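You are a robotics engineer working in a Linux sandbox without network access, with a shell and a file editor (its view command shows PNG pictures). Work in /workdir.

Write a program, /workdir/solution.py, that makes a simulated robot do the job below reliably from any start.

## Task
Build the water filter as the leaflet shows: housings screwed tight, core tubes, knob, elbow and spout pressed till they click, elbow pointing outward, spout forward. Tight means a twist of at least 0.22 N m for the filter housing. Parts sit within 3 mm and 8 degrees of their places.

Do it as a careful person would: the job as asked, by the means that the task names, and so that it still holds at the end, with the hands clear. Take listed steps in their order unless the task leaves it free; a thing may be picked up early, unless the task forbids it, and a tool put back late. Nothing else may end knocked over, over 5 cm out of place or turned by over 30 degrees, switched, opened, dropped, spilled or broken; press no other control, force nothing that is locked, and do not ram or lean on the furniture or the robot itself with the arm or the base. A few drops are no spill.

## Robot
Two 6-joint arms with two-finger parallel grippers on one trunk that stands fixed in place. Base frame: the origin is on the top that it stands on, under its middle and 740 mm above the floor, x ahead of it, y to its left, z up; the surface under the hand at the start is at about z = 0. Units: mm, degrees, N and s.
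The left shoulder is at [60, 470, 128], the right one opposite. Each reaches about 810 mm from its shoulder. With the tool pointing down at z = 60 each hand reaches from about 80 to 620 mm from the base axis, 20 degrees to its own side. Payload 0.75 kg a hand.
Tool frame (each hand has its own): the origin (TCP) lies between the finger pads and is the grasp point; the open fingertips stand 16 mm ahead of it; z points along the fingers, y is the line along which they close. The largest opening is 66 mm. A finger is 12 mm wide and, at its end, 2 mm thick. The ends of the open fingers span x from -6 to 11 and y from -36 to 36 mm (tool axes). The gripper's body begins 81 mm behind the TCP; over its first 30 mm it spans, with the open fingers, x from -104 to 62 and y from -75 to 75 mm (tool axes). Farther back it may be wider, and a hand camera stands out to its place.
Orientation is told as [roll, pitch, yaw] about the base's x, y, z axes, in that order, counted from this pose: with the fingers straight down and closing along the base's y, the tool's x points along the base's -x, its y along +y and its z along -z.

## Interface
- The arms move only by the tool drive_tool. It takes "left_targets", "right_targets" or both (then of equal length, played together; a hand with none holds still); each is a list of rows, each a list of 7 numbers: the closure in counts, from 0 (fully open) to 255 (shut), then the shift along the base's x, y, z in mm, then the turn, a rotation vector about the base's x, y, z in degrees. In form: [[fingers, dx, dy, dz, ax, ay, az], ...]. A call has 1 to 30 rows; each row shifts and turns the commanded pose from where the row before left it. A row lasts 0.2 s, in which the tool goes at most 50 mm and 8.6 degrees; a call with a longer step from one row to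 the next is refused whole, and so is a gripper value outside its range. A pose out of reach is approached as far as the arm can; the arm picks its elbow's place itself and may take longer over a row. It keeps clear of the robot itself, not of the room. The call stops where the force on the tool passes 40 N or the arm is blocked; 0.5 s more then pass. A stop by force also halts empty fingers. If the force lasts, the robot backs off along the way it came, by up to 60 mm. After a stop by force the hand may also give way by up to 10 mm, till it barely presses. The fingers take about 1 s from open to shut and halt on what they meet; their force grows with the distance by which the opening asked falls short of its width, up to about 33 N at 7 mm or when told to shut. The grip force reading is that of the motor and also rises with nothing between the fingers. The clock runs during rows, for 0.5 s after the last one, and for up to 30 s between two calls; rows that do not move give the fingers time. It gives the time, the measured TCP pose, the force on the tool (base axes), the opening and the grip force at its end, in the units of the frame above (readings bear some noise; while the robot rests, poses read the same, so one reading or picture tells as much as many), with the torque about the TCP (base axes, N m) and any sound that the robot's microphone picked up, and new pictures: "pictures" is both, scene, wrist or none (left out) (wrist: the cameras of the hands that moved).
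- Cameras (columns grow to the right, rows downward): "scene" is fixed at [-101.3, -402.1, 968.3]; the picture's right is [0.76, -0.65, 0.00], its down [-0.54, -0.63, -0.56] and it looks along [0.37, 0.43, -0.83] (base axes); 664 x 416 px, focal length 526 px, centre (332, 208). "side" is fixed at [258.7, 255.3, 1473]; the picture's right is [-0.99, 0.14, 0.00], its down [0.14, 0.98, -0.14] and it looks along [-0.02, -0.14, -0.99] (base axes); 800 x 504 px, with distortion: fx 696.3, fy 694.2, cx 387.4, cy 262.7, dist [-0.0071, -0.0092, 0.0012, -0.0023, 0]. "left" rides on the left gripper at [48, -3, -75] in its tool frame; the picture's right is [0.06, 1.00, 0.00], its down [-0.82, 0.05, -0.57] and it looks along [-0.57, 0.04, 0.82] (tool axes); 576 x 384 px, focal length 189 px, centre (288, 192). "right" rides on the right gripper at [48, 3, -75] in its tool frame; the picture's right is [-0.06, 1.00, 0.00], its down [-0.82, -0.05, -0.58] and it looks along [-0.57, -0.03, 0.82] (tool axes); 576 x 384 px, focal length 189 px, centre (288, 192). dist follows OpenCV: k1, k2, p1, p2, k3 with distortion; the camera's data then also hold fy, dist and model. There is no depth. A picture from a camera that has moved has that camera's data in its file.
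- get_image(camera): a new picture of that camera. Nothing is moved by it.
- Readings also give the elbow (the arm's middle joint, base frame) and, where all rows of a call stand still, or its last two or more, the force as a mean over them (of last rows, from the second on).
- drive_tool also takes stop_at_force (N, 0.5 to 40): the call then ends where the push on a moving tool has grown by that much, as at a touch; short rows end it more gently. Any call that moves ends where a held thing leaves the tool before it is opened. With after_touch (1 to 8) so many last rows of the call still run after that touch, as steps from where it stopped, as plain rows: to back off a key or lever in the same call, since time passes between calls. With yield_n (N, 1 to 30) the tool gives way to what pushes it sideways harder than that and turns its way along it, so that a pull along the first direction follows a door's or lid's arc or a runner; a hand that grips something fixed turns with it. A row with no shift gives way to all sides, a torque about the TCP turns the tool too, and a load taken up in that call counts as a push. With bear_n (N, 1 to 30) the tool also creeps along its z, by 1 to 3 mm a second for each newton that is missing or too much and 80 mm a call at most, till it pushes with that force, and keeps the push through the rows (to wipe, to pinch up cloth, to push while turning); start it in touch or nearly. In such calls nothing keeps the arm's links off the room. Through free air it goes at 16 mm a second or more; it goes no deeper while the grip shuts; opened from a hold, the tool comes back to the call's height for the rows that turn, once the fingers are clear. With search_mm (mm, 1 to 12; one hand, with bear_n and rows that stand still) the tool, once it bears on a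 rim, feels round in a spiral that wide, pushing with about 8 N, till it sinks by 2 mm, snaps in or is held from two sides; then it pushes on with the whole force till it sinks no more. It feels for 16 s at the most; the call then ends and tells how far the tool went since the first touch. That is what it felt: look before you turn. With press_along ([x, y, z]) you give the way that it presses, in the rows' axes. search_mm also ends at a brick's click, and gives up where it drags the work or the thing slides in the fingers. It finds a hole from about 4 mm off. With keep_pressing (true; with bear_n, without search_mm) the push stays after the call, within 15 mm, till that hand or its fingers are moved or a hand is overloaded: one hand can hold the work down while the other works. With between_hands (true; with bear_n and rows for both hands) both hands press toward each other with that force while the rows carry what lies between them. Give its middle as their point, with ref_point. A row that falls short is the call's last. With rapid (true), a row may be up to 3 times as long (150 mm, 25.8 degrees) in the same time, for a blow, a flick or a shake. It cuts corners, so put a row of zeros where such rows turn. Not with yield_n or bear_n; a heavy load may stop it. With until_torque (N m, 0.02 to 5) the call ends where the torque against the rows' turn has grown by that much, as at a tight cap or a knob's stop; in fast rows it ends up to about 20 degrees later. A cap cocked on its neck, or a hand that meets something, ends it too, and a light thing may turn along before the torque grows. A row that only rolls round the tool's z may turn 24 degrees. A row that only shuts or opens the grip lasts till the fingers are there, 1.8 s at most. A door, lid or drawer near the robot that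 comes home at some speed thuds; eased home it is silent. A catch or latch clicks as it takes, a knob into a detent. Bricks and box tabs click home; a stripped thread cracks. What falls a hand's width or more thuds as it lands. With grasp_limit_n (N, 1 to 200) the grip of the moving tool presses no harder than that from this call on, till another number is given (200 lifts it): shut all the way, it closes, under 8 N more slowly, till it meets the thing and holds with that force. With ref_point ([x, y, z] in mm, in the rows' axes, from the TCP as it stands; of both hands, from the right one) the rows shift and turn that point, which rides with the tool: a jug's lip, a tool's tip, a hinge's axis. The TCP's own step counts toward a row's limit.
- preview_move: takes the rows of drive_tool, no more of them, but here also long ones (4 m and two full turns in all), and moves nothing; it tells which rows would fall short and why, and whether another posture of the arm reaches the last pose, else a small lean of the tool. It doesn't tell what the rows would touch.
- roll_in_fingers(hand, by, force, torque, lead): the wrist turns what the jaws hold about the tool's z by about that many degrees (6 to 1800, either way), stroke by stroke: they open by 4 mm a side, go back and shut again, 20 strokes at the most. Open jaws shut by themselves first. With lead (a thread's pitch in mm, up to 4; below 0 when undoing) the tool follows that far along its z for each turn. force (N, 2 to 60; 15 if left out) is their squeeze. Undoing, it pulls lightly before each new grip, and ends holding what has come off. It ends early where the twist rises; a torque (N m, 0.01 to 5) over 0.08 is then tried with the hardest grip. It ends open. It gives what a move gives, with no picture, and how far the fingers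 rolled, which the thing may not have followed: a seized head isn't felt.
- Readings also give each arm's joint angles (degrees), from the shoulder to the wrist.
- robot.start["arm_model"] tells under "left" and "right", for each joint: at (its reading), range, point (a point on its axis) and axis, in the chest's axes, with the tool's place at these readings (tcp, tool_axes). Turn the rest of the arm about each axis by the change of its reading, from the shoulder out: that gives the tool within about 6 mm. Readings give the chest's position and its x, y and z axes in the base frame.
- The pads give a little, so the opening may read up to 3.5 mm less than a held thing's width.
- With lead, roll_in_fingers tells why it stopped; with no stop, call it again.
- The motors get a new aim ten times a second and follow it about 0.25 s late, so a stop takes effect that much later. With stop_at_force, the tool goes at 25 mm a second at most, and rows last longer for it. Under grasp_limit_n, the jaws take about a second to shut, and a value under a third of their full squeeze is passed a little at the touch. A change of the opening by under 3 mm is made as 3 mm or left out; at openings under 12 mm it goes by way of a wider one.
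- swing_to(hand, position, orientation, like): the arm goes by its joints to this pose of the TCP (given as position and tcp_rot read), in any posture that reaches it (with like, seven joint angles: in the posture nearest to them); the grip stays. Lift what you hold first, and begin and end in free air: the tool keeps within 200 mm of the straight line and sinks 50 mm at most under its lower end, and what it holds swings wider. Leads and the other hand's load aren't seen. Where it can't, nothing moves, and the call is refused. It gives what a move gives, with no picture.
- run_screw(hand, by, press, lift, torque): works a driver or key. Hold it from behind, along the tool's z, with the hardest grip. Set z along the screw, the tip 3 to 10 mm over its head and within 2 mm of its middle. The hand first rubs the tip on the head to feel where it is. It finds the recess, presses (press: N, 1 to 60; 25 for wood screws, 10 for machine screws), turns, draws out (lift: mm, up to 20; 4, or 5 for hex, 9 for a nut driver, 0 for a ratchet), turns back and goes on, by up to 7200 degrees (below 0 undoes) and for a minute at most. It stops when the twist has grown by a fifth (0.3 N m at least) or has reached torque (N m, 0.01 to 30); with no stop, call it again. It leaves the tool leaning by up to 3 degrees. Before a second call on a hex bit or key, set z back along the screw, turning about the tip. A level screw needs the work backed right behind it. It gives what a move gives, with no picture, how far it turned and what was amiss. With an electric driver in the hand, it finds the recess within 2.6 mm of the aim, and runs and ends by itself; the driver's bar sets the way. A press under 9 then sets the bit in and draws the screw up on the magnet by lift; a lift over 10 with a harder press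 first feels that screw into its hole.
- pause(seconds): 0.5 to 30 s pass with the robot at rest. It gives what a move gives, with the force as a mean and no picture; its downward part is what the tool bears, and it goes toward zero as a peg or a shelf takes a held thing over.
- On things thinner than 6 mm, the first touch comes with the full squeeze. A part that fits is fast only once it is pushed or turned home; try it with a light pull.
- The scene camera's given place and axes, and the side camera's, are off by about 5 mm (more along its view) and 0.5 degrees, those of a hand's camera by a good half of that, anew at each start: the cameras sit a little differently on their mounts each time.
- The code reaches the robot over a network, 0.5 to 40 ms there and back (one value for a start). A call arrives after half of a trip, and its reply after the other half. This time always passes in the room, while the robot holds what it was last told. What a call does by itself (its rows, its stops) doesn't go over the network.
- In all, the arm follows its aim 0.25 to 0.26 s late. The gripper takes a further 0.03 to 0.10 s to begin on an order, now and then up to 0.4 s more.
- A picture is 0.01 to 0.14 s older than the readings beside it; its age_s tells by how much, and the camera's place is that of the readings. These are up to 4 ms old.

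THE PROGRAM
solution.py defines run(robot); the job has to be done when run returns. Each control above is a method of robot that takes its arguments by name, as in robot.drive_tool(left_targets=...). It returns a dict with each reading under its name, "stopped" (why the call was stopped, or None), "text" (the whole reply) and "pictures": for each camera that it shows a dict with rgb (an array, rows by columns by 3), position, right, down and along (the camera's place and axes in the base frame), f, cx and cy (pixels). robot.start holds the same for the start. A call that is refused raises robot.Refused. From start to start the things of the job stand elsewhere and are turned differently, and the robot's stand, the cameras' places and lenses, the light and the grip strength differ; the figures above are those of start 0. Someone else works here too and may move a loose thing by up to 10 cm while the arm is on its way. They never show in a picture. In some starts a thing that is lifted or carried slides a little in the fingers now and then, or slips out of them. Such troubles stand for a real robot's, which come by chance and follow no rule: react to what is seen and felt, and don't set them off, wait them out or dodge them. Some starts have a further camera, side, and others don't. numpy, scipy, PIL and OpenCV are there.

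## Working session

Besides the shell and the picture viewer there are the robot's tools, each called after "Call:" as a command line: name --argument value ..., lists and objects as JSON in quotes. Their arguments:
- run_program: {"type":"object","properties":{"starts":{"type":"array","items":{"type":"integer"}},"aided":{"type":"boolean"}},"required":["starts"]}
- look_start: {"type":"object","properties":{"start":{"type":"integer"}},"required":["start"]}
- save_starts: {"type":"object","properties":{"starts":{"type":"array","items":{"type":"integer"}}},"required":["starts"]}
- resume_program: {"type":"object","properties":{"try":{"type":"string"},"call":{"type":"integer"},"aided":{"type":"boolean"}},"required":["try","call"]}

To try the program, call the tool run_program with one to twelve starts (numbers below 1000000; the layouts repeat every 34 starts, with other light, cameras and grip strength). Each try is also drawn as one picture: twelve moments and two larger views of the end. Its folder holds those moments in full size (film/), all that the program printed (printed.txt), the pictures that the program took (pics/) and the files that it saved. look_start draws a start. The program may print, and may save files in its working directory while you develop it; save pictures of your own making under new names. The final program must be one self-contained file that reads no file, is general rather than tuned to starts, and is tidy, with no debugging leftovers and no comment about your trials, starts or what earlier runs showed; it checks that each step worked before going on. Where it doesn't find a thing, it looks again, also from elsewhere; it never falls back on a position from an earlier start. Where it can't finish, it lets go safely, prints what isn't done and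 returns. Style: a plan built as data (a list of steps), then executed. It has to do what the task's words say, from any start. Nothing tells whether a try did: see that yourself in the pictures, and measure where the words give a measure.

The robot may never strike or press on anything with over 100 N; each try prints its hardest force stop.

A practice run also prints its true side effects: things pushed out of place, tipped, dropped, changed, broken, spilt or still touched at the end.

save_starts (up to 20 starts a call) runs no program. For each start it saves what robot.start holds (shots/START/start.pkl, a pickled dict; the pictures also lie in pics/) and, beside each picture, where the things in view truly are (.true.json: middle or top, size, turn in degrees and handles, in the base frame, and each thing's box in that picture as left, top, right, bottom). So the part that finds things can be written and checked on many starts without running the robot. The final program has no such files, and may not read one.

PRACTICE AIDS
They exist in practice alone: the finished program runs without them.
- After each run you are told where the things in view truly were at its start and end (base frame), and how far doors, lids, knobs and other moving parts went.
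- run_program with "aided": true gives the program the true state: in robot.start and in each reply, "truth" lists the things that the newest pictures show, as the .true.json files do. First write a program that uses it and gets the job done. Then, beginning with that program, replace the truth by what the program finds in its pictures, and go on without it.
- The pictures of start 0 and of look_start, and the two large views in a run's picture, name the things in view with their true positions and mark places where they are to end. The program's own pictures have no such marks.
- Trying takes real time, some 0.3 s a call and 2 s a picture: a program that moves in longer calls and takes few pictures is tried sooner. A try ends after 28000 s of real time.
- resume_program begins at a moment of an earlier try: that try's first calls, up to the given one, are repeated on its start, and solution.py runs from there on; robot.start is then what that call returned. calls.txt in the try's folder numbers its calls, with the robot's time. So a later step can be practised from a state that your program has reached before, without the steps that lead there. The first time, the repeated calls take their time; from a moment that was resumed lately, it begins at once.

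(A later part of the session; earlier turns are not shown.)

```bash
cd /workdir && cat src/view.py src/sight.py; cat lab.py; cat sh.py tr.sh t79.py
```

```text
# ---------------------------------------------------------------- pictures and edge fitting

def camera_pose(picture):
    axes = np.array([picture["right"], picture["down"], picture["along"]], float).T
    return pose(Rotation.from_matrix(axes).as_matrix(), picture["position"])


class View:
    """A picture without distortion, scaled so that the table is (1, 1, 1), with its camera's pose T."""

    def __init__(self, picture, T=None, white=(1.0, 1.0, 1.0)):
        self.f, self.middle = float(picture["f"]), np.array([picture["cx"], picture["cy"]], float) - 0.5
        self.T = camera_pose(picture) if T is None else T
        rgb = np.ascontiguousarray(picture["rgb"])
        if picture.get("dist") is not None:
            lens = np.array([[self.f, 0, self.middle[0]], [0, picture.get("fy", self.f), self.middle[1]], [0, 0, 1]])
            square = lens.copy()
            square[1, 1] = self.f
            rgb = cv2.undistort(rgb, lens, np.array(picture["dist"], float), None, square)
        self.white = np.array(white, np.float32)
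        self.image = cv2.GaussianBlur(rgb.astype(np.float32), (0, 0), 0.6) / self.white
        self.usable = np.zeros(rgb.shape[:2], np.uint8)
        self.usable[2:-2, 2:-2] = 1

    @property
    def eye(self):
        return self.T[:3, 3]

    def balance(self, white):
        self.image, self.white = self.image * (self.white / white).astype(np.float32), np.array(white, np.float32)

    def blurred(self, pixels):
        other = copy.copy(self)
        other.image = cv2.GaussianBlur(self.image, (0, 0), pixels)
        return other

    def textured(self):
        """The picture with a fourth channel, which is 1 where it is smooth and 0.7 where it is not."""
        grey = self.image.mean(-1)
        broad = cv2.GaussianBlur(grey, (0, 0), 2.5)
        detail = np.abs(cv2.GaussianBlur(grey, (0, 0), 0.7) - broad) / np.maximum(broad, 0.5)
        return np.dstack([self.image, 1 - np.minimum(6 * cv2.GaussianBlur(detail, (0, 0), 1.5), 0.3)])

    def pixels(self, local):
        return self.middle + self.f * local[..., :2] / np.maximum(local[..., 2:], 1.0)

    def project(self, points):
        return self.pixels((np.asarray(points, float) - self.eye) @ self.T[:3, :3])

    def rays(self, pixels):
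        d = np.c_[(pixels - self.middle) / self.f, np.ones(len(pixels))] @ self.T[:3, :3].T
        return d / np.linalg.norm(d, axis=1, keepdims=True)

    def on_plane(self, pixels, z):
        d = self.rays(np.atleast_2d(np.asarray(pixels, float)))
        return self.eye + d * ((z - self.eye[2]) / np.minimum(d[:, 2:], -1e-3))

    def sees(self, pixels):
        h, w = self.usable.shape
        u, v = np.rint(np.clip(pixels[..., 0], 0, w - 1)), np.rint(np.clip(pixels[..., 1], 0, h - 1))
        return self.usable[v.astype(int), u.astype(int)] > 0

    def colours(self, pixels):
        flat = np.clip(pixels.reshape(-1, 2), -5, 5000).astype(np.float32)
        grid = np.zeros((-(-max(len(flat), 1) // 1024) * 1024, 2), np.float32)
        grid[:len(flat)] = flat
        out = cv2.remap(self.image, grid.reshape(-1, 1024, 2), None, cv2.INTER_LINEAR, borderMode=cv2.BORDER_REPLICATE)
        return out.reshape(-1, 3)[:len(flat)].reshape(*pixels.shape[:-1], 3)


def peaks(profiles, shifts, preference=1.0):
    """Place and height of the best peak of each column; the rows are half a pixel apart."""
    inner = profiles[1:-1]
    worth = np.minimum(inner, 2.0) * ((inner >= profiles[:-2]) & (inner > profiles[2:])) * preference
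    row, column = worth.argmax(0) + 1, np.arange(profiles.shape[1])
    a, b, c = (profiles[row + k, column] for k in (-1, 0, 1))
    return shifts[row] + 0.25 * np.clip((a - c) / np.minimum(a - 2 * b + c, -1e-6), -1, 1), b * (worth.max(0) > 0)


class Edges:
    """The edges of one body that a view should show, with the change of colour expected across each."""

    def __init__(self, view, body, others=(), spacing=2.5, stride=1.0):
        self.view, self.body, self.stride = view, body, stride
        points, ways, owner = body.outline(view.eye, spacing / view.f)
        world = apply(body.T, points)
        pixels = view.project(world)
        along = view.project(world + 0.2 * ways @ body.T[:3, :3].T) - pixels
        keep = view.sees(pixels) & ((world - view.eye) @ view.T[:3, 2] > 15) & (np.abs(along).sum(1) > 1e-4)
        points, owner, world, pixels, along = points[keep], owner[keep], world[keep], pixels[keep], along[keep]
        normal = np.c_[-along[:, 1], along[:, 0]] / np.linalg.norm(along, axis=1, keepdims=True)
        n, scene = len(points), [body, *others]
        offsets = np.array([-0.1, 0.1, -1.3, 1.3])[:, None, None]
        depth, colour, who = cast(scene, view.eye, view.rays((pixels + offsets * normal).reshape(-1, 2)))
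        depth, colour, who = depth.reshape(4, n), np.minimum(colour, 255 / view.white).reshape(4, n, 3), who.reshape(4, n)
        far = np.linalg.norm(world - view.eye, axis=1)
        radius = np.array([getattr(s, "radius", 0.0) for s in body.solids])[owner]
        slack = 1.0 + 0.004 * far + 1.3 * np.sqrt(0.2 * radius * far / view.f)
        mine = ((np.abs(depth[:2] - far) < slack) & (who[:2] == 0)).any(0) & (depth[:2].min(0) > far - slack)
        fine, change = colour[1] - colour[0], colour[3] - colour[2]
        size = np.linalg.norm(change, axis=1)
        plain = (size > 0.17) & (np.sum(fine * change, axis=1) > 0.4 * size ** 2)
        rim = (who[0] != who[1]) | (np.abs(depth[0] - depth[1]) > 2 * slack + 2)
        shiny, creases = np.array([(is_shiny(solid), solid.creases) for solid in body.solids])[owner].T
        vague = shiny | (rim & (size < 0.4) & (np.ptp(change, axis=1) < 0.12) & (colour[2].min(1) > 0.6))
        size[vague], change[vague] = 0.25, 0.25 / np.sqrt(3)
        normal[vague & (depth[1] < depth[0])] *= -1
        busy = np.isin(who, [index for index, other in enumerate(scene) if other.name == "leaflet" and index]).any(0)
        keep = mine & (vague | plain) & (rim | creases) & ~(shiny & busy)
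        self.points, self.normal, self.owner, self.size = points[keep], normal[keep], owner[keep], size[keep]
        self.change, self.unknown = change[keep] / size[keep, None], vague[keep]
        self.found, self.weight = pixels[keep], np.zeros(keep.sum())

    def __len__(self):
        return len(self.points)

    def strength(self, pixels):
        """How well the picture shows the expected step at these pixels (edges on the last axis but one)."""
        beyond = self.view.colours(pixels + self.stride * self.normal)
        step = beyond - self.view.colours(pixels - self.stride * self.normal)
        signed = np.sum(step * self.change, axis=-1)
        signed -= 0.5 * np.linalg.norm(step - signed[..., None] * self.change, axis=-1)
        if self.unknown.any():
            some = self.unknown
            outside = pixels[..., some, None, :] + self.normal[some, None] * (self.stride + np.array([[1.2], [2.6]]))
            rough = np.linalg.norm(self.view.colours(outside) - beyond[..., some, None, :], axis=-1).max(-1)
            signed[..., some] = np.linalg.norm(step[..., some, :], axis=-1) - 0.02 - rough
        return signed / (0.1 + 0.3 * self.size) * self.view.sees(pixels)

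    def support(self, poses):
        """Share of the edges that the picture shows, for each of several poses of the body."""
        if not len(self):
            return np.zeros(len(poses))
        poses = inv(self.view.T) @ np.asarray(poses)
        local = self.points @ poses[:, :3, :3].transpose(0, 2, 1) + poses[:, None, :3, 3]
        return np.clip(self.strength(self.view.pixels(local)), -0.3, 1).mean(1)

    def match(self, T, width):
        """Look across each edge for its place in the picture, with the body at T."""
        if not len(self):
            return
        pixels = self.view.project(apply(T, self.points))
        shifts = np.arange(-width - 0.5, width + 0.75, 0.5)
        profile = self.strength(pixels + shifts[:, None, None] * self.normal)
        shift, height = peaks(profile, shifts, np.exp(-0.5 * (shifts[1:-1, None] / width) ** 2))
        self.found, self.weight = pixels + shift[:, None] * self.normal, np.clip((height - 0.15) / 0.6, 0, 1)

    def misses(self, T, camera=None):
        """Pixel distance of each matched edge from the model's, with the body at T."""
        relative = inv(self.view.T if camera is None else camera) @ T
        return np.sum((self.view.pixels(apply(relative, self.points)) - self.found) * self.normal, axis=1)

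    def agreement(self, T, slack):
        return float(np.sum(np.minimum(2 * self.weight, 1) * (np.abs(self.misses(T)) < slack)))


def solve(misses, weights, x, prior, scale, rounds=3):
    """Robust Gauss-Newton: make misses(x) small, with x known to within prior of zero."""
    x, known = np.array(x, float), np.diag(1.0 / np.asarray(prior, float) ** 2)
    steps = np.diag(np.minimum(np.asarray(prior, float), 1.0) * 1e-3)
    r = misses(x)
    J = np.array([(misses(x + s) - r) / s.sum() for s in steps]).T
    for _ in range(rounds):
        w = weights / (1 + (r / scale) ** 2) ** 2
        information = (J.T * w) @ J + known
        change = -np.linalg.solve(information, J.T @ (w * r) + known @ x)
        x, r = x + change, r + J @ change
    return x, information


def fit(views, body, others, prior, begin=None, widths=(4, 2.5, 1.5, 1.5), place=None, slack=1.0):
    """Refine a body's pose on the edges in the views. Returns the pose, and the count of edges that agree and in all."""
    place = place or (lambda x: nudged(body.T, x, body.centre))
    x = np.zeros(len(prior)) if begin is None else begin
    for turn_index, width in enumerate(widths):
        if turn_index != len(widths) - 1:
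            sets = [e for e in (Edges(v, body.moved(place(x)), others) for v in views) if len(e)]
        if not sets:
            return body.T, 0.0, 0
        for edges in sets:
            edges.match(place(x), width)
        x, _ = solve(lambda y: np.concatenate([e.misses(place(y)) for e in sets]),
                     np.concatenate([e.weight for e in sets]), x, prior, 0.6 * width, 4)
    return place(x), sum(e.agreement(place(x), slack) for e in sets), sum(len(e) for e in sets)


# ---------------------------------------------------------------- the cameras

FINGER_OUTLINE = np.array([(21.1, 29.8, -48), (8.3, 0.5, 16.8), (-1.4, 0, 15.3), (-27.2, 7.1, -56)])


def finger_outline(width, side):
    """Corners of one finger's silhouette, in the tool frame."""
    return (FINGER_OUTLINE + (0, width / 2, 0)) * (1, side, 1)


def table_colour(views):
    """The usual colour of the work top in some views of one camera."""
    x, y = np.meshgrid(np.arange(60, 480, 12.0), np.arange(-400, 400, 12.0))
    points, samples = np.c_[x.ravel(), y.ravel(), 0 * x.ravel()], []
    for view in views:
        pixels = view.project(points)
        samples.append(view.colours(pixels[view.sees(pixels)]) * view.white)
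    samples = np.vstack(samples)
    plain = (samples.min(1) > 0.6 * samples.max(1)) & (samples.mean(1) > 40)
    return np.percentile(samples[plain], 45, axis=0) if plain.sum() > 20 else views[0].white


def hide_fingers(view, tool, width):
    for side in (1, -1):
        corners = view.project(apply(tool, finger_outline(width, side)))
        border = view.middle[0] + 400 * side
        polygon = np.vstack([(border, corners[0, 1] - 25), corners, (corners[3, 0], 500), (border, 500)]).astype(np.int32)
        cv2.fillPoly(view.usable, [polygon], 0)
        cv2.polylines(view.usable, [polygon], True, 0, 5)


def hide_bodies(view, bodies):
    h, w = view.usable.shape
    u, v = np.meshgrid(np.arange(4, w, 8.0), np.arange(4, h, 8.0))
    covered = (cast(bodies, view.eye, view.rays(np.c_[u.ravel(), v.ravel()]))[2] >= 0).reshape(u.shape).astype(np.uint8)
    view.usable[cv2.resize(cv2.dilate(covered, np.ones((3, 3))), (w, h), interpolation=cv2.INTER_NEAREST) > 0] = 0


def fit_mount(views, mount, width):
    """A hand camera's true pose in its tool frame, from the outline of the fingers. Returns it and how sure it is."""
    view = copy.copy(views[0])
    view.image, view.T = np.median([v.image for v in views], axis=0), mount
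    points, ways = [], []
    for side in (1, -1):
        corners = finger_outline(width, side)
        for a, b, shares in zip(corners, corners[1:], ((0.15, 0.93, 16), (0.25, 0.75, 4), (0.06, 0.9, 16))):
            points.append(a + np.linspace(*shares)[:, None] * (b - a))
            ways += [side * unit(b - a)] * shares[2]
    points, x = np.vstack(points), np.zeros(6)
    for reach in (16, 10, 5, 3, 2):
        view.T = nudged(mount, x)
        pixels = view.project(points)
        along = view.project(points + 0.2 * np.array(ways)) - pixels
        normal = np.c_[-along[:, 1], along[:, 0]] / np.linalg.norm(along, axis=1, keepdims=True)
        shifts = np.arange(-reach, reach + 0.1, 0.5)
        grey = {d: view.colours(pixels + (shifts[:, None, None] + d) * normal).mean(-1) for d in (-2, -1, 1, 2)}
        shift, height = peaks((grey[1] - grey[-1]) * (grey[-2] < 0.45 * grey[2]), shifts)
        found = pixels + shift[:, None] * normal
        x, information = solve(lambda y: np.sum((view.pixels(apply(inv(nudged(mount, y)), points)) - found) * normal, axis=1),
                               2.0 * (height > 0.12), x, (3, 3, 3, 0.3, 0.3, 0.3), 0.3 * reach)
    trace("mount", x, np.mean(height > 0.12))  # dbg
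    return nudged(mount, x)


def locate(view, body, others, reach):
    """A body's pose as one hand camera sees it, when the camera's aim may be off by reach pixels."""
    coarse = view.blurred(1.2)
    edges, shifts = Edges(coarse, body, others, 5, stride=2), np.arange(-reach, reach + 1, 3) / view.f
    turns = Rotation.from_rotvec([(a, b, roll) for a in shifts for b in shifts for roll in np.radians((-6, -3, 0, 3, 6))]).as_matrix()
    poses = view.T @ np.array([pose(R) for R in turns]) @ inv(view.T) @ body.T
    best = body.moved(poses[edges.support(poses).argmax()])
    return fit([view], best, others, (20, 20, 20, 8, 8, 8), widths=(6, 4, 3, 2, 1.5, 1.5))


def calibrate(arms, base, sightings):
    """Fit the joints' offsets and the base's place to sightings of it: (arm, joint readings, base's pose in the camera)."""
    def place(x):
        return nudged(base.T, np.array([x[0], x[1], 0, 0, 0, x[2]]))

    def misses(x):
        offsets = dict(zip(arms, x[3:].reshape(-1, 6)))
        return np.concatenate([difference(arm.kin.forward(q + offsets[arm]) @ arm.mount @ seen, place(x), (0, 0, BASE_TOP))
                               / (1, 1, 1, 0.35, 0.35, 0.3) for arm, q, seen in sightings])

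    x = np.r_[0, 0, 0, np.concatenate([arm.offset for arm in arms])]
    for scale in (30, 8, 3, 3):
        x, _ = solve(misses, 1.0, x, [12, 12, 3] + [2, 0.8, 0.8, 4, 2.5, 4] * len(arms), scale)
    for arm, offset in zip(arms, x[3:].reshape(-1, 6)):
        arm.offset = offset
    trace("calibrated", len(sightings), x, misses(x).reshape(-1, 6).std(0))  # dbg
    return place(x)
"""offline: exec(open('lab.py').read())"""
import build,sys,os,json,glob
exec(compile(build.source(),'built','exec'))
open('built','w').write(build.source())
exec(open('src/dv.py').read())
from truth import things
def shot(s): return pickle.load(open(f'shots/{s}/start.pkl','rb'))
def rundir(r):
    if isinstance(r,int): r=f'{r:03d}'
    g=sorted(glob.glob(f'runs/{r}*')); return g[0]
class Done(BaseException): pass
class Replay:
    class Refused(Exception): pass
    def __init__(s,d,upto=10**9):
        s.d=d;s.L=pickle.load(open(d+'/log.pkl','rb'));s.i=0;s.upto=upto;s.files={}
        F={}
        for f in sorted(glob.glob(d+'/pics/*.png'),key=lambda f:int(os.path.basename(f).split('_')[0])): F.setdefault(os.path.basename(f)[:-4].split('_')[1],[]).append(f)
        for i,(n,k,r,t) in enumerate(s.L):
            for c in (r.get('pictures') or {}): s.files[i,c]=F[c].pop(0)
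        s.start=s.get(0)
    def get(s,i):
        r=dict(s.L[i][2])
        if r.get('pictures'): r['pictures']={c:{**p,'rgb':cv2.imread(s.files[i,c])[:,:,::-1]} for c,p in r['pictures'].items()}
        return r
    def __getattr__(s,n):
        def g(**k):
            s.i+=1;_T['n']=s.i
            if s.i>=len(s.L) or s.i>s.upto: raise Done()
            if s.L[s.i][0]!=n: print('DIVERGED',s.i,n,s.L[s.i][0]); raise Done()
            if 'refused' in s.L[s.i][2]: raise s.Refused(s.L[s.i][2]['refused'])
            return s.get(s.i)
        return g
def rgb8(im,gain=150): return np.clip(np.nan_to_num(im[:,:,::-1])*gain,0,255).astype('uint8')
def zoom(v,p,r_mm,bodies=(),others=(),size=260,gain=140):
    p=np.array(p,float);uv=v.project(p);r=v.f/max(apply(inv(v.T),p)[2],20)*r_mm;k=size/2/r
    im=np.clip(cv2.warpAffine(v.image[:,:,::-1]*(0.6+.4*v.usable[...,None]).astype('f4'),np.array([[k,0,size/2-uv[0]*k],[0,k,size/2-uv[1]*k]]),(size,size),flags=cv2.INTER_CUBIC)*gain,0,255).astype('uint8')
    for b in bodies:
        e=Edges(v,b,[o for o in list(bodies)+list(others) if o is not b])
        if not len(e): continue
        e.match(b.T,1.5);ok=(e.weight>.2)&(abs(e.misses(b.T))<1.2)
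        for q,o in zip((v.project(apply(b.T,e.points))-uv)*k+size/2,ok): cv2.circle(im,(int(q[0]*8),int(q[1]*8)),7,(0,255,0) if o else (0,0,255),-1,cv2.LINE_AA,3)
    return im
def jobfor(s):
    j=Job(Replay(rundir(SURV[s])));S=Surroundings.__new__(Surroundings);P,j.base.T,j.rack.T,j.leaflet.T,S.__dict__=pickle.load(open(f"v/found{s}.pkl","rb"));j.surroundings=[S,*behind_leaflet(j.leaflet.T)];j.parts=[Part(KINDS[n],T) for n,T in P];return j
def surveyed(run):
    f=f'v/sv_{run}.pkl'
    j=Job(Replay(rundir(run)));V=j.survey()
    return j,V
SURV={0:'010_start0',6:'010_start6',10:'010_start10',13:'010_start13',18:'010_start18',23:'010_start23',27:'010_start27',30:'010_start30',2:'012_start2',9:'012_start9'}
def snaps(run): return pickle.load(open(rundir(run)+'/snaps.pkl','rb'))
_R={}
def restore(run,s):
    """job, arm, view at a snapshot"""
    if run not in _R: R=Replay(rundir(run));_R[run]=(R,Job(R))
    R,j=_R[run];j.white=s['white'];j.base.T,j.rack.T,j.leaflet.T=s['base'].copy(),s['rack'],s['leaflet']
    j.parts=[Part(KINDS[n],T.copy()) for n,T,_ in s['parts']]
    for p,(_,_,seat) in zip(j.parts,s['parts']): p.seat=seat
    for a,o,m,r in zip(j.arms,s['offset'],s['mount'],s['reply']): a.offset,a.mount,a.reply,a.part=o,m,r,None
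    arm=next(a for a in j.arms if a.hand==s['hand'])
    if s['held']: k,g,arm.pinch,arm.carried=s['held'];arm.part=j.parts[k];arm.grip=Grip(**{f:g[f] for f in g if f in Grip.__dataclass_fields__})
    n=max(i for i,c in R.files if c==arm.hand and i<=s['n']);arm.reply=R.get(n)
    return j,arm,j.view(arm.hand,arm.reply)
"""python sh.py run call,call,... [cols] [scale] [crop]"""
exec(open('lab.py').read())
R=Replay(rundir(sys.argv[1]));calls=[int(c) for c in sys.argv[2].split(',')]
F=[(i,f) for c in calls for (i,cam),f in R.files.items() if i==c]
crop=eval(sys.argv[5]) if len(sys.argv)>5 else None
ims=[cv2.imread(f) for i,f in F];ims=[np.clip(im*(150/np.percentile(im,70)),0,255).astype('uint8') for im in ims]
mont(ims,labels=[str(i) for i,f in F],cols=int(sys.argv[3]) if len(sys.argv)>3 else 4,scale=float(sys.argv[4]) if len(sys.argv)>4 else 1,gain=1,crop=crop)
#!/bin/bash
# tr.sh run [from] [to] [width]
grep -v -E "sighting|calibrated|discover|mount|\] turn |\] rack " runs/$1/trace.txt | awk -v a=${2:-0} -v b=${3:-99999} -F'[][]' '$2>=a && $2<=b' | sed -E 's/  +/ /g; s/\[ /[/g' | cut -c1-${4:-330}
exec(open('lab.py').read())
out=[]
for d in sorted(glob.glob('runs/02[56]*')+glob.glob('runs/021*')):
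    run=d[5:];last=-9
    for s in snaps(run):
        if s['tag']!='confirm' or s['parts'][s['part']][0]!='housing' or abs(s['parts'][s['part']][1][2,2])>.5 or s['reach']<10: continue
        j,arm,v=restore(run,s);part=j.parts[s['part']];others=j.things([part]);sh=np.linspace(-14,14,21);r=[]
        for T in (part.T,part.T@upturned(114.5)):
            sw=sweep([v],part.moved(T),others,spread(T,sh,sh,(-8,-4,0,4,8)))
            r.append(max(examine([v],part.moved(G),others,(3,3,1,.3,.3,6),(4,2.5,1.5,1.5))[0] for G in (T,sw)))
        out.append((round(r[0]-r[1],2),round(r[0],2),run,s['n']))
    _R.clear()
out.sort();print(len(out));print(*[(float(a),float(b),c,d) for a,b,c,d in out[:16]],sep='\n');print(np.percentile([o[0] for o in out],[10,25,50,75]))
```

```bash
cd /workdir && ./tr.sh 026_start31 300 560 230 | grep -v "\] base" | head -90; ls runs/026_start31 | head -30; python - <<'E'
import json,glob
for f in glob.glob('runs/026_start31/*.json')[:3]: print(f)
E
```

```text
[300] settle 1 [-1.48 1.63 0.33 -0.24 0.28 -0.19]
[301] settle 2 [-0.37 1.23 0.33 -0.27 0.19 -0.2 ]
[302] settle 3 [0.71 1.14 0.21 0.06 -0.11 -0.2 ]
[305] roll 957.05 0.13 54.10 [8.0, -7.3, 17.8]
[309] settle 0 [0.32 1.24 0.62 -0.19 -0.24 0.1 ]
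[310] settle 1 [0.61 -0.45 -0.36 -0.37 -0.51 -0.2 ]
[313] roll 1019.12 0.09 55.00 [5.3, -4.3, 12.6]
[314] roll 1029.14 0.08 55.00 [8.5, -6.3, 16.5]
[315] roll 1039.24 0.07 55.00 [3.9, -4.9, 13.5]
[316] roll 1049.52 0.06 55.00 [4.8, -4.7, 14.2]
[317] roll 1059.37 0.09 55.00 [8.0, -8.2, 15.8]
[318] roll 1069.30 0.05 55.00 [4.0, -4.5, 14.2]
[319] roll 1079.49 0.08 55.00 [4.0, -4.6, 13.1]
[320] roll 1087.85 0.45 55.00 [0.9, -3.5, 10.2]
[323] FITTED sediment housing 0.68 [1.71 -2.16 -1.03 -1.03 -0.54 0. ] [0.68 0.68 0.68]
[323] STEP carbon housing
[324] resync left [-0.51 0.4 3.12] [0.16 -0.26 0.58 -0.11 0.1 0.43] [-0.01 -0.35 0.51 -0. 0.05 0.36]
[324] choose carbon housing right 8.15 72 -60 12 [326.27 -195.86 27.88] [0. 0. 1. 165. -75. 0.]
[326] confirm housing 0.48 [1.37 0.11 -0.1 -0.01 -0. -0.62] [0.48 0.48 0.4 ] 
[327] confirm housing 0.22 [-2.39 -3.35 0.03 0.05 0.02 -0.05] [0.22 0.21 0.18] 
[327] settle 0 [-1.47 0.71 0.7 0.16 0.04 0.02]
[328] settle 1 [0.3 -0.03 -0.04 -0.18 -0.23 -0.38]
[329] gripped 54.60 33.00 [0.51 0.06 -0.54 -0.16 -0.31 -0.63]
[330] held housing 54.60 SLID 0.30 [-1.05 -0.05 0.07 -0.26 0.66 -0.45] 0.44 [7.51 0.12 -6.37 -0.33 0.78 -0.57]
[331] held housing 54.60 0.50 [0.05 -0.05 0.11 0.08 -0.08 0.13] 0.49 [0.04 -0.05 0.11 0.08 -0.09 0.13]
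[333] sink [0.7 -0.6 6.47 -0.22 -0.09 -0.19] [-6.5, -10.1, 5.4]
[334] sink [0.77 -0.21 6.48 -0.03 -0.06 -0.04] [-0.8, -0.9, 6.9]
[335] sink [0.61 -0.16 6.4 0.09 0.11 -0.13] [-5.6, -8.4, 9.6]
[335] stood [0.61 -0.16 1.4 0.09 0.11 -0.13]
[337] opened [0.2 -0. 0. ]
[338] confirm housing 0.50 [1.13 -0.07 2.14 0.15 -0.02 -0. ] [0.5 0.49 0.41] 
[338] choose carbon housing left 0.16 110 10 8 [166.71 -75.19 0. ] None
[340] confirm housing 0.71 [0.48 -0.72 2.7 -0.62 -0.14 -0. ] [0.71 0.71] 
[341] confirm housing 0.62 [-0.1 -0.03 2.45 -0.59 -0.17 0. ] [0.62 0.62] 
[341] settle 0 [-0.92 -0.49 -2.08 0.16 0.16 0.24]
[342] settle 1 [-0.23 -1.18 1.31 0.12 -0.06 0.17]
[343] gripped 55.20 32.90 [0.46 -0.78 1.48 0.39 -0.29 0.22]
[344] held housing 55.20 0.45 [0.14 0.18 0.04 -0.26 -0.03 0.05] 0.45 [0.13 0.18 0.06 -0.32 -0.03 0.06]
[345] held housing 55.20 0.42 [0.24 -0.41 -0.17 -0.13 -0.14 0.02] 0.32 [2.21 0.27 0.33 0.13 -5.92 -0.02]
[346] settle 0 [-0.34 1.17 -3.03 0.38 -0.02 0.45]
[347] settle 1 [-0.53 1.27 0.87 0.38 -0.03 0.23]
[348] settle 2 [0.14 0.5 0.78 0.23 -0.17 0.14]
[349] TOLD stopped in row 8 (left hand): the force on the tool passed its limit at 40 N (the readings are from after the stop); the commanded pose is now the measured one
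[349] TROUBLE carbon housing stopped in row 8 (left hand): the force on the tool passed its limit at 40 N (the readings are from after the stop); the commanded pose is now the measured one
[352] resync left [0.3 -0.2 -0.11] [0.07 -0.25 -0.33 -0.06 0.34 -0.05] [0.01 0.14 0.21 0.1 0.45 0.06]
[353] held housing 55.00 SLID 0.22 [-0.72 0.25 -0.63 0.07 0.23 -0.01] 0.39 [-8.46 -0.03 -1.68 0.4 9. -0.1 ]
[354] settle 0 [0.74 -1.69 0.33 -0.68 -0.06 0.1 ]
[355] settle 1 [0.57 0.74 0.35 -0.17 -0.04 -0.17]
[356] TOLD stopped in row 9 (left hand): the force on the tool passed its limit at 40 N (the readings are from after the stop); the commanded pose is now the measured one
[356] TROUBLE carbon housing stopped in row 9 (left hand): the force on the tool passed its limit at 40 N (the readings are from after the stop); the commanded pose is now the measured one
[359] resync left [-1.5 0.49 -2.11] [0.1 -0.24 -0.28 -0.15 -0.07 0.02] [0.02 0.08 0.13 -0.13 0.01 0.11]
[360] held housing 54.30 SLID 0.16 [1.97 0.56 -0.69 0.16 1.27 -0.06] 0.66 [5.11 0.57 12.24 0.45 6.81 -0.18]
[362] sink [-0.33 1.16 2.95 0.79 0.3 0.12] [-2.2, 6.2, 1.8]
[363] sink [0.29 -1.42 2.04 0.11 0.12 0.14] [1.5, -4.7, 3.0]
[364] sink [-0.32 1.67 -2.46 0.89 0.32 0.14] [-2.5, 10.4, -2.6]
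[364] stood [-0.32 1.67 -7.46 0.89 0.32 0.14]
[366] opened [0.01 0. 0. ]
[367] confirm housing 0.58 [-1.95 5.52 2.14 -0.54 -0.26 -0. ] [0.58 0.32] 
[367] choose carbon housing left 0.03 110 0 8 [162.67 97.48 0. ] None
[368] confirm housing 0.65 [-0.19 -0.1 3.31 -0.08 0.02 0. ] [0.65 0.64] 
[369] confirm housing 0.53 [0.18 0.08 2.83 -0.35 -0.03 0. ] [0.53 0.51] 
[369] settle 0 [-1.51 1.79 -2.53 -0.11 0.18 -0.19]
[370] settle 1 [0.49 0.5 0.27 -0.3 -0.28 -0.1 ]
[371] gripped 55.20 33.10 [1.08 0.5 0.56 -0.27 -0.38 -0.1 ]
[372] held housing 55.20 0.44 [-0.19 -0.07 -0.03 -0.07 -0.1 -0. ] 0.44 [-0.19 -0.07 -0.04 -0.14 -0.15 -0. ]
[373] held housing 55.20 0.36 [0.52 0.01 -0.67 -0.35 -0.65 -0. ] 0.44 [-7.94 -0.01 7. 0.07 -11.29 0.01]
[374] settle 0 [1.12 0.96 -0.7 -0.09 -0.34 0.07]
[375] settle 1 [0.91 1.16 -0.8 0.06 -0.18 0.06]
[376] settle 2 [1.06 0.57 -0.59 -0.04 -0.15 0.06]
[377] TOLD stopped in row 8 (left hand): the force on the tool passed its limit at 40 N (the readings are from after the stop); the commanded pose is now the measured one
[377] TROUBLE carbon housing stopped in row 8 (left hand): the force on the tool passed its limit at 40 N (the readings are from after the stop); the commanded pose is now the measured one
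[380] resync left [0.41 -0.21 -4.53] [-0.04 -0.33 0.61 0.01 -0.08 0.08] [-0.07 -0.35 0.36 0.1 -0.35 0.06]
[381] held housing 54.30 0.25 [-0.36 -0.9 0.02 0.23 0.97 0. ] 0.28 [-0.66 -0.08 4.65 -0.22 20.33 0.04]
[382] settle 0 [1.06 -0.28 -0.05 0.03 0.21 0.17]
[383] TOLD stopped in row 9 (left hand): the force on the tool passed its limit at 40 N (the readings are from after the stop); the commanded pose is now the measured one
[383] TROUBLE carbon housing stopped in row 9 (left hand): the force on the tool passed its limit at 40 N (the readings are from after the stop); the commanded pose is now the measured one
[386] resync left [0.11 -0.31 -5.74] [0.03 -0.08 -0.1 -0.09 0.17 0.07] [-0.03 -0. -0.36 0.02 0.01 0.06]
[387] held housing 54.30 0.19 [1.35 0.26 0.82 0.1 0.13 0. ] 0.27 [-5.8 0.68 8.18 -0.04 -0.98 -0. ]
[389] sink [0.54 -1.11 2.62 -0.09 -0.07 -0.01] [-1.4, 2.9, 1.6]
[390] sink [0.15 0.31 -1.55 0.49 0.08 -0.01] [-3.4, 10.3, -2.9]
[390] stood [0.15 0.31 -6.55 0.49 0.08 -0.01]
[392] opened [-0. -0.1 0.2]
[393] confirm housing 0.80 [-3.19 7.25 3.02 -0.48 -0.13 -0. ] [0.8 0.16] 
[393] choose carbon housing left 0.09 110 0 8 [161.96 97.46 0. ] None
[394] confirm housing 0.64 [-0.24 0.62 3.07 -0.13 -0.02 -0. ] [0.64 0.64] 
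[395] confirm housing 0.52 [-0.05 -0.35 2.65 -0.41 -0.21 0. ] [0.52 0.52] 
[395] settle 0 [0.44 -0.59 -1.01 -0.18 -0.31 -0.1 ]
[396] gripped 55.20 32.50 [0.43 -0.39 -0.52 -0.06 -0.38 -0.1 ]
[397] held housing 55.20 0.47 [-0.02 0.06 -0.11 0.31 -0.11 0. ] 0.48 [-0.02 0.06 -0.12 0.45 -0.09 0. ]
[398] held housing 55.20 SLID 0.32 [0.5 0.22 -0.23 -0.46 -0.7 -0. ] 0.47 [0.3 0.11 6.68 -0.04 -11.71 -0.01]
calls.txt
film
film.png
log.pkl
pics
printed.txt
snaps.pkl
solution.py
trace.txt
```

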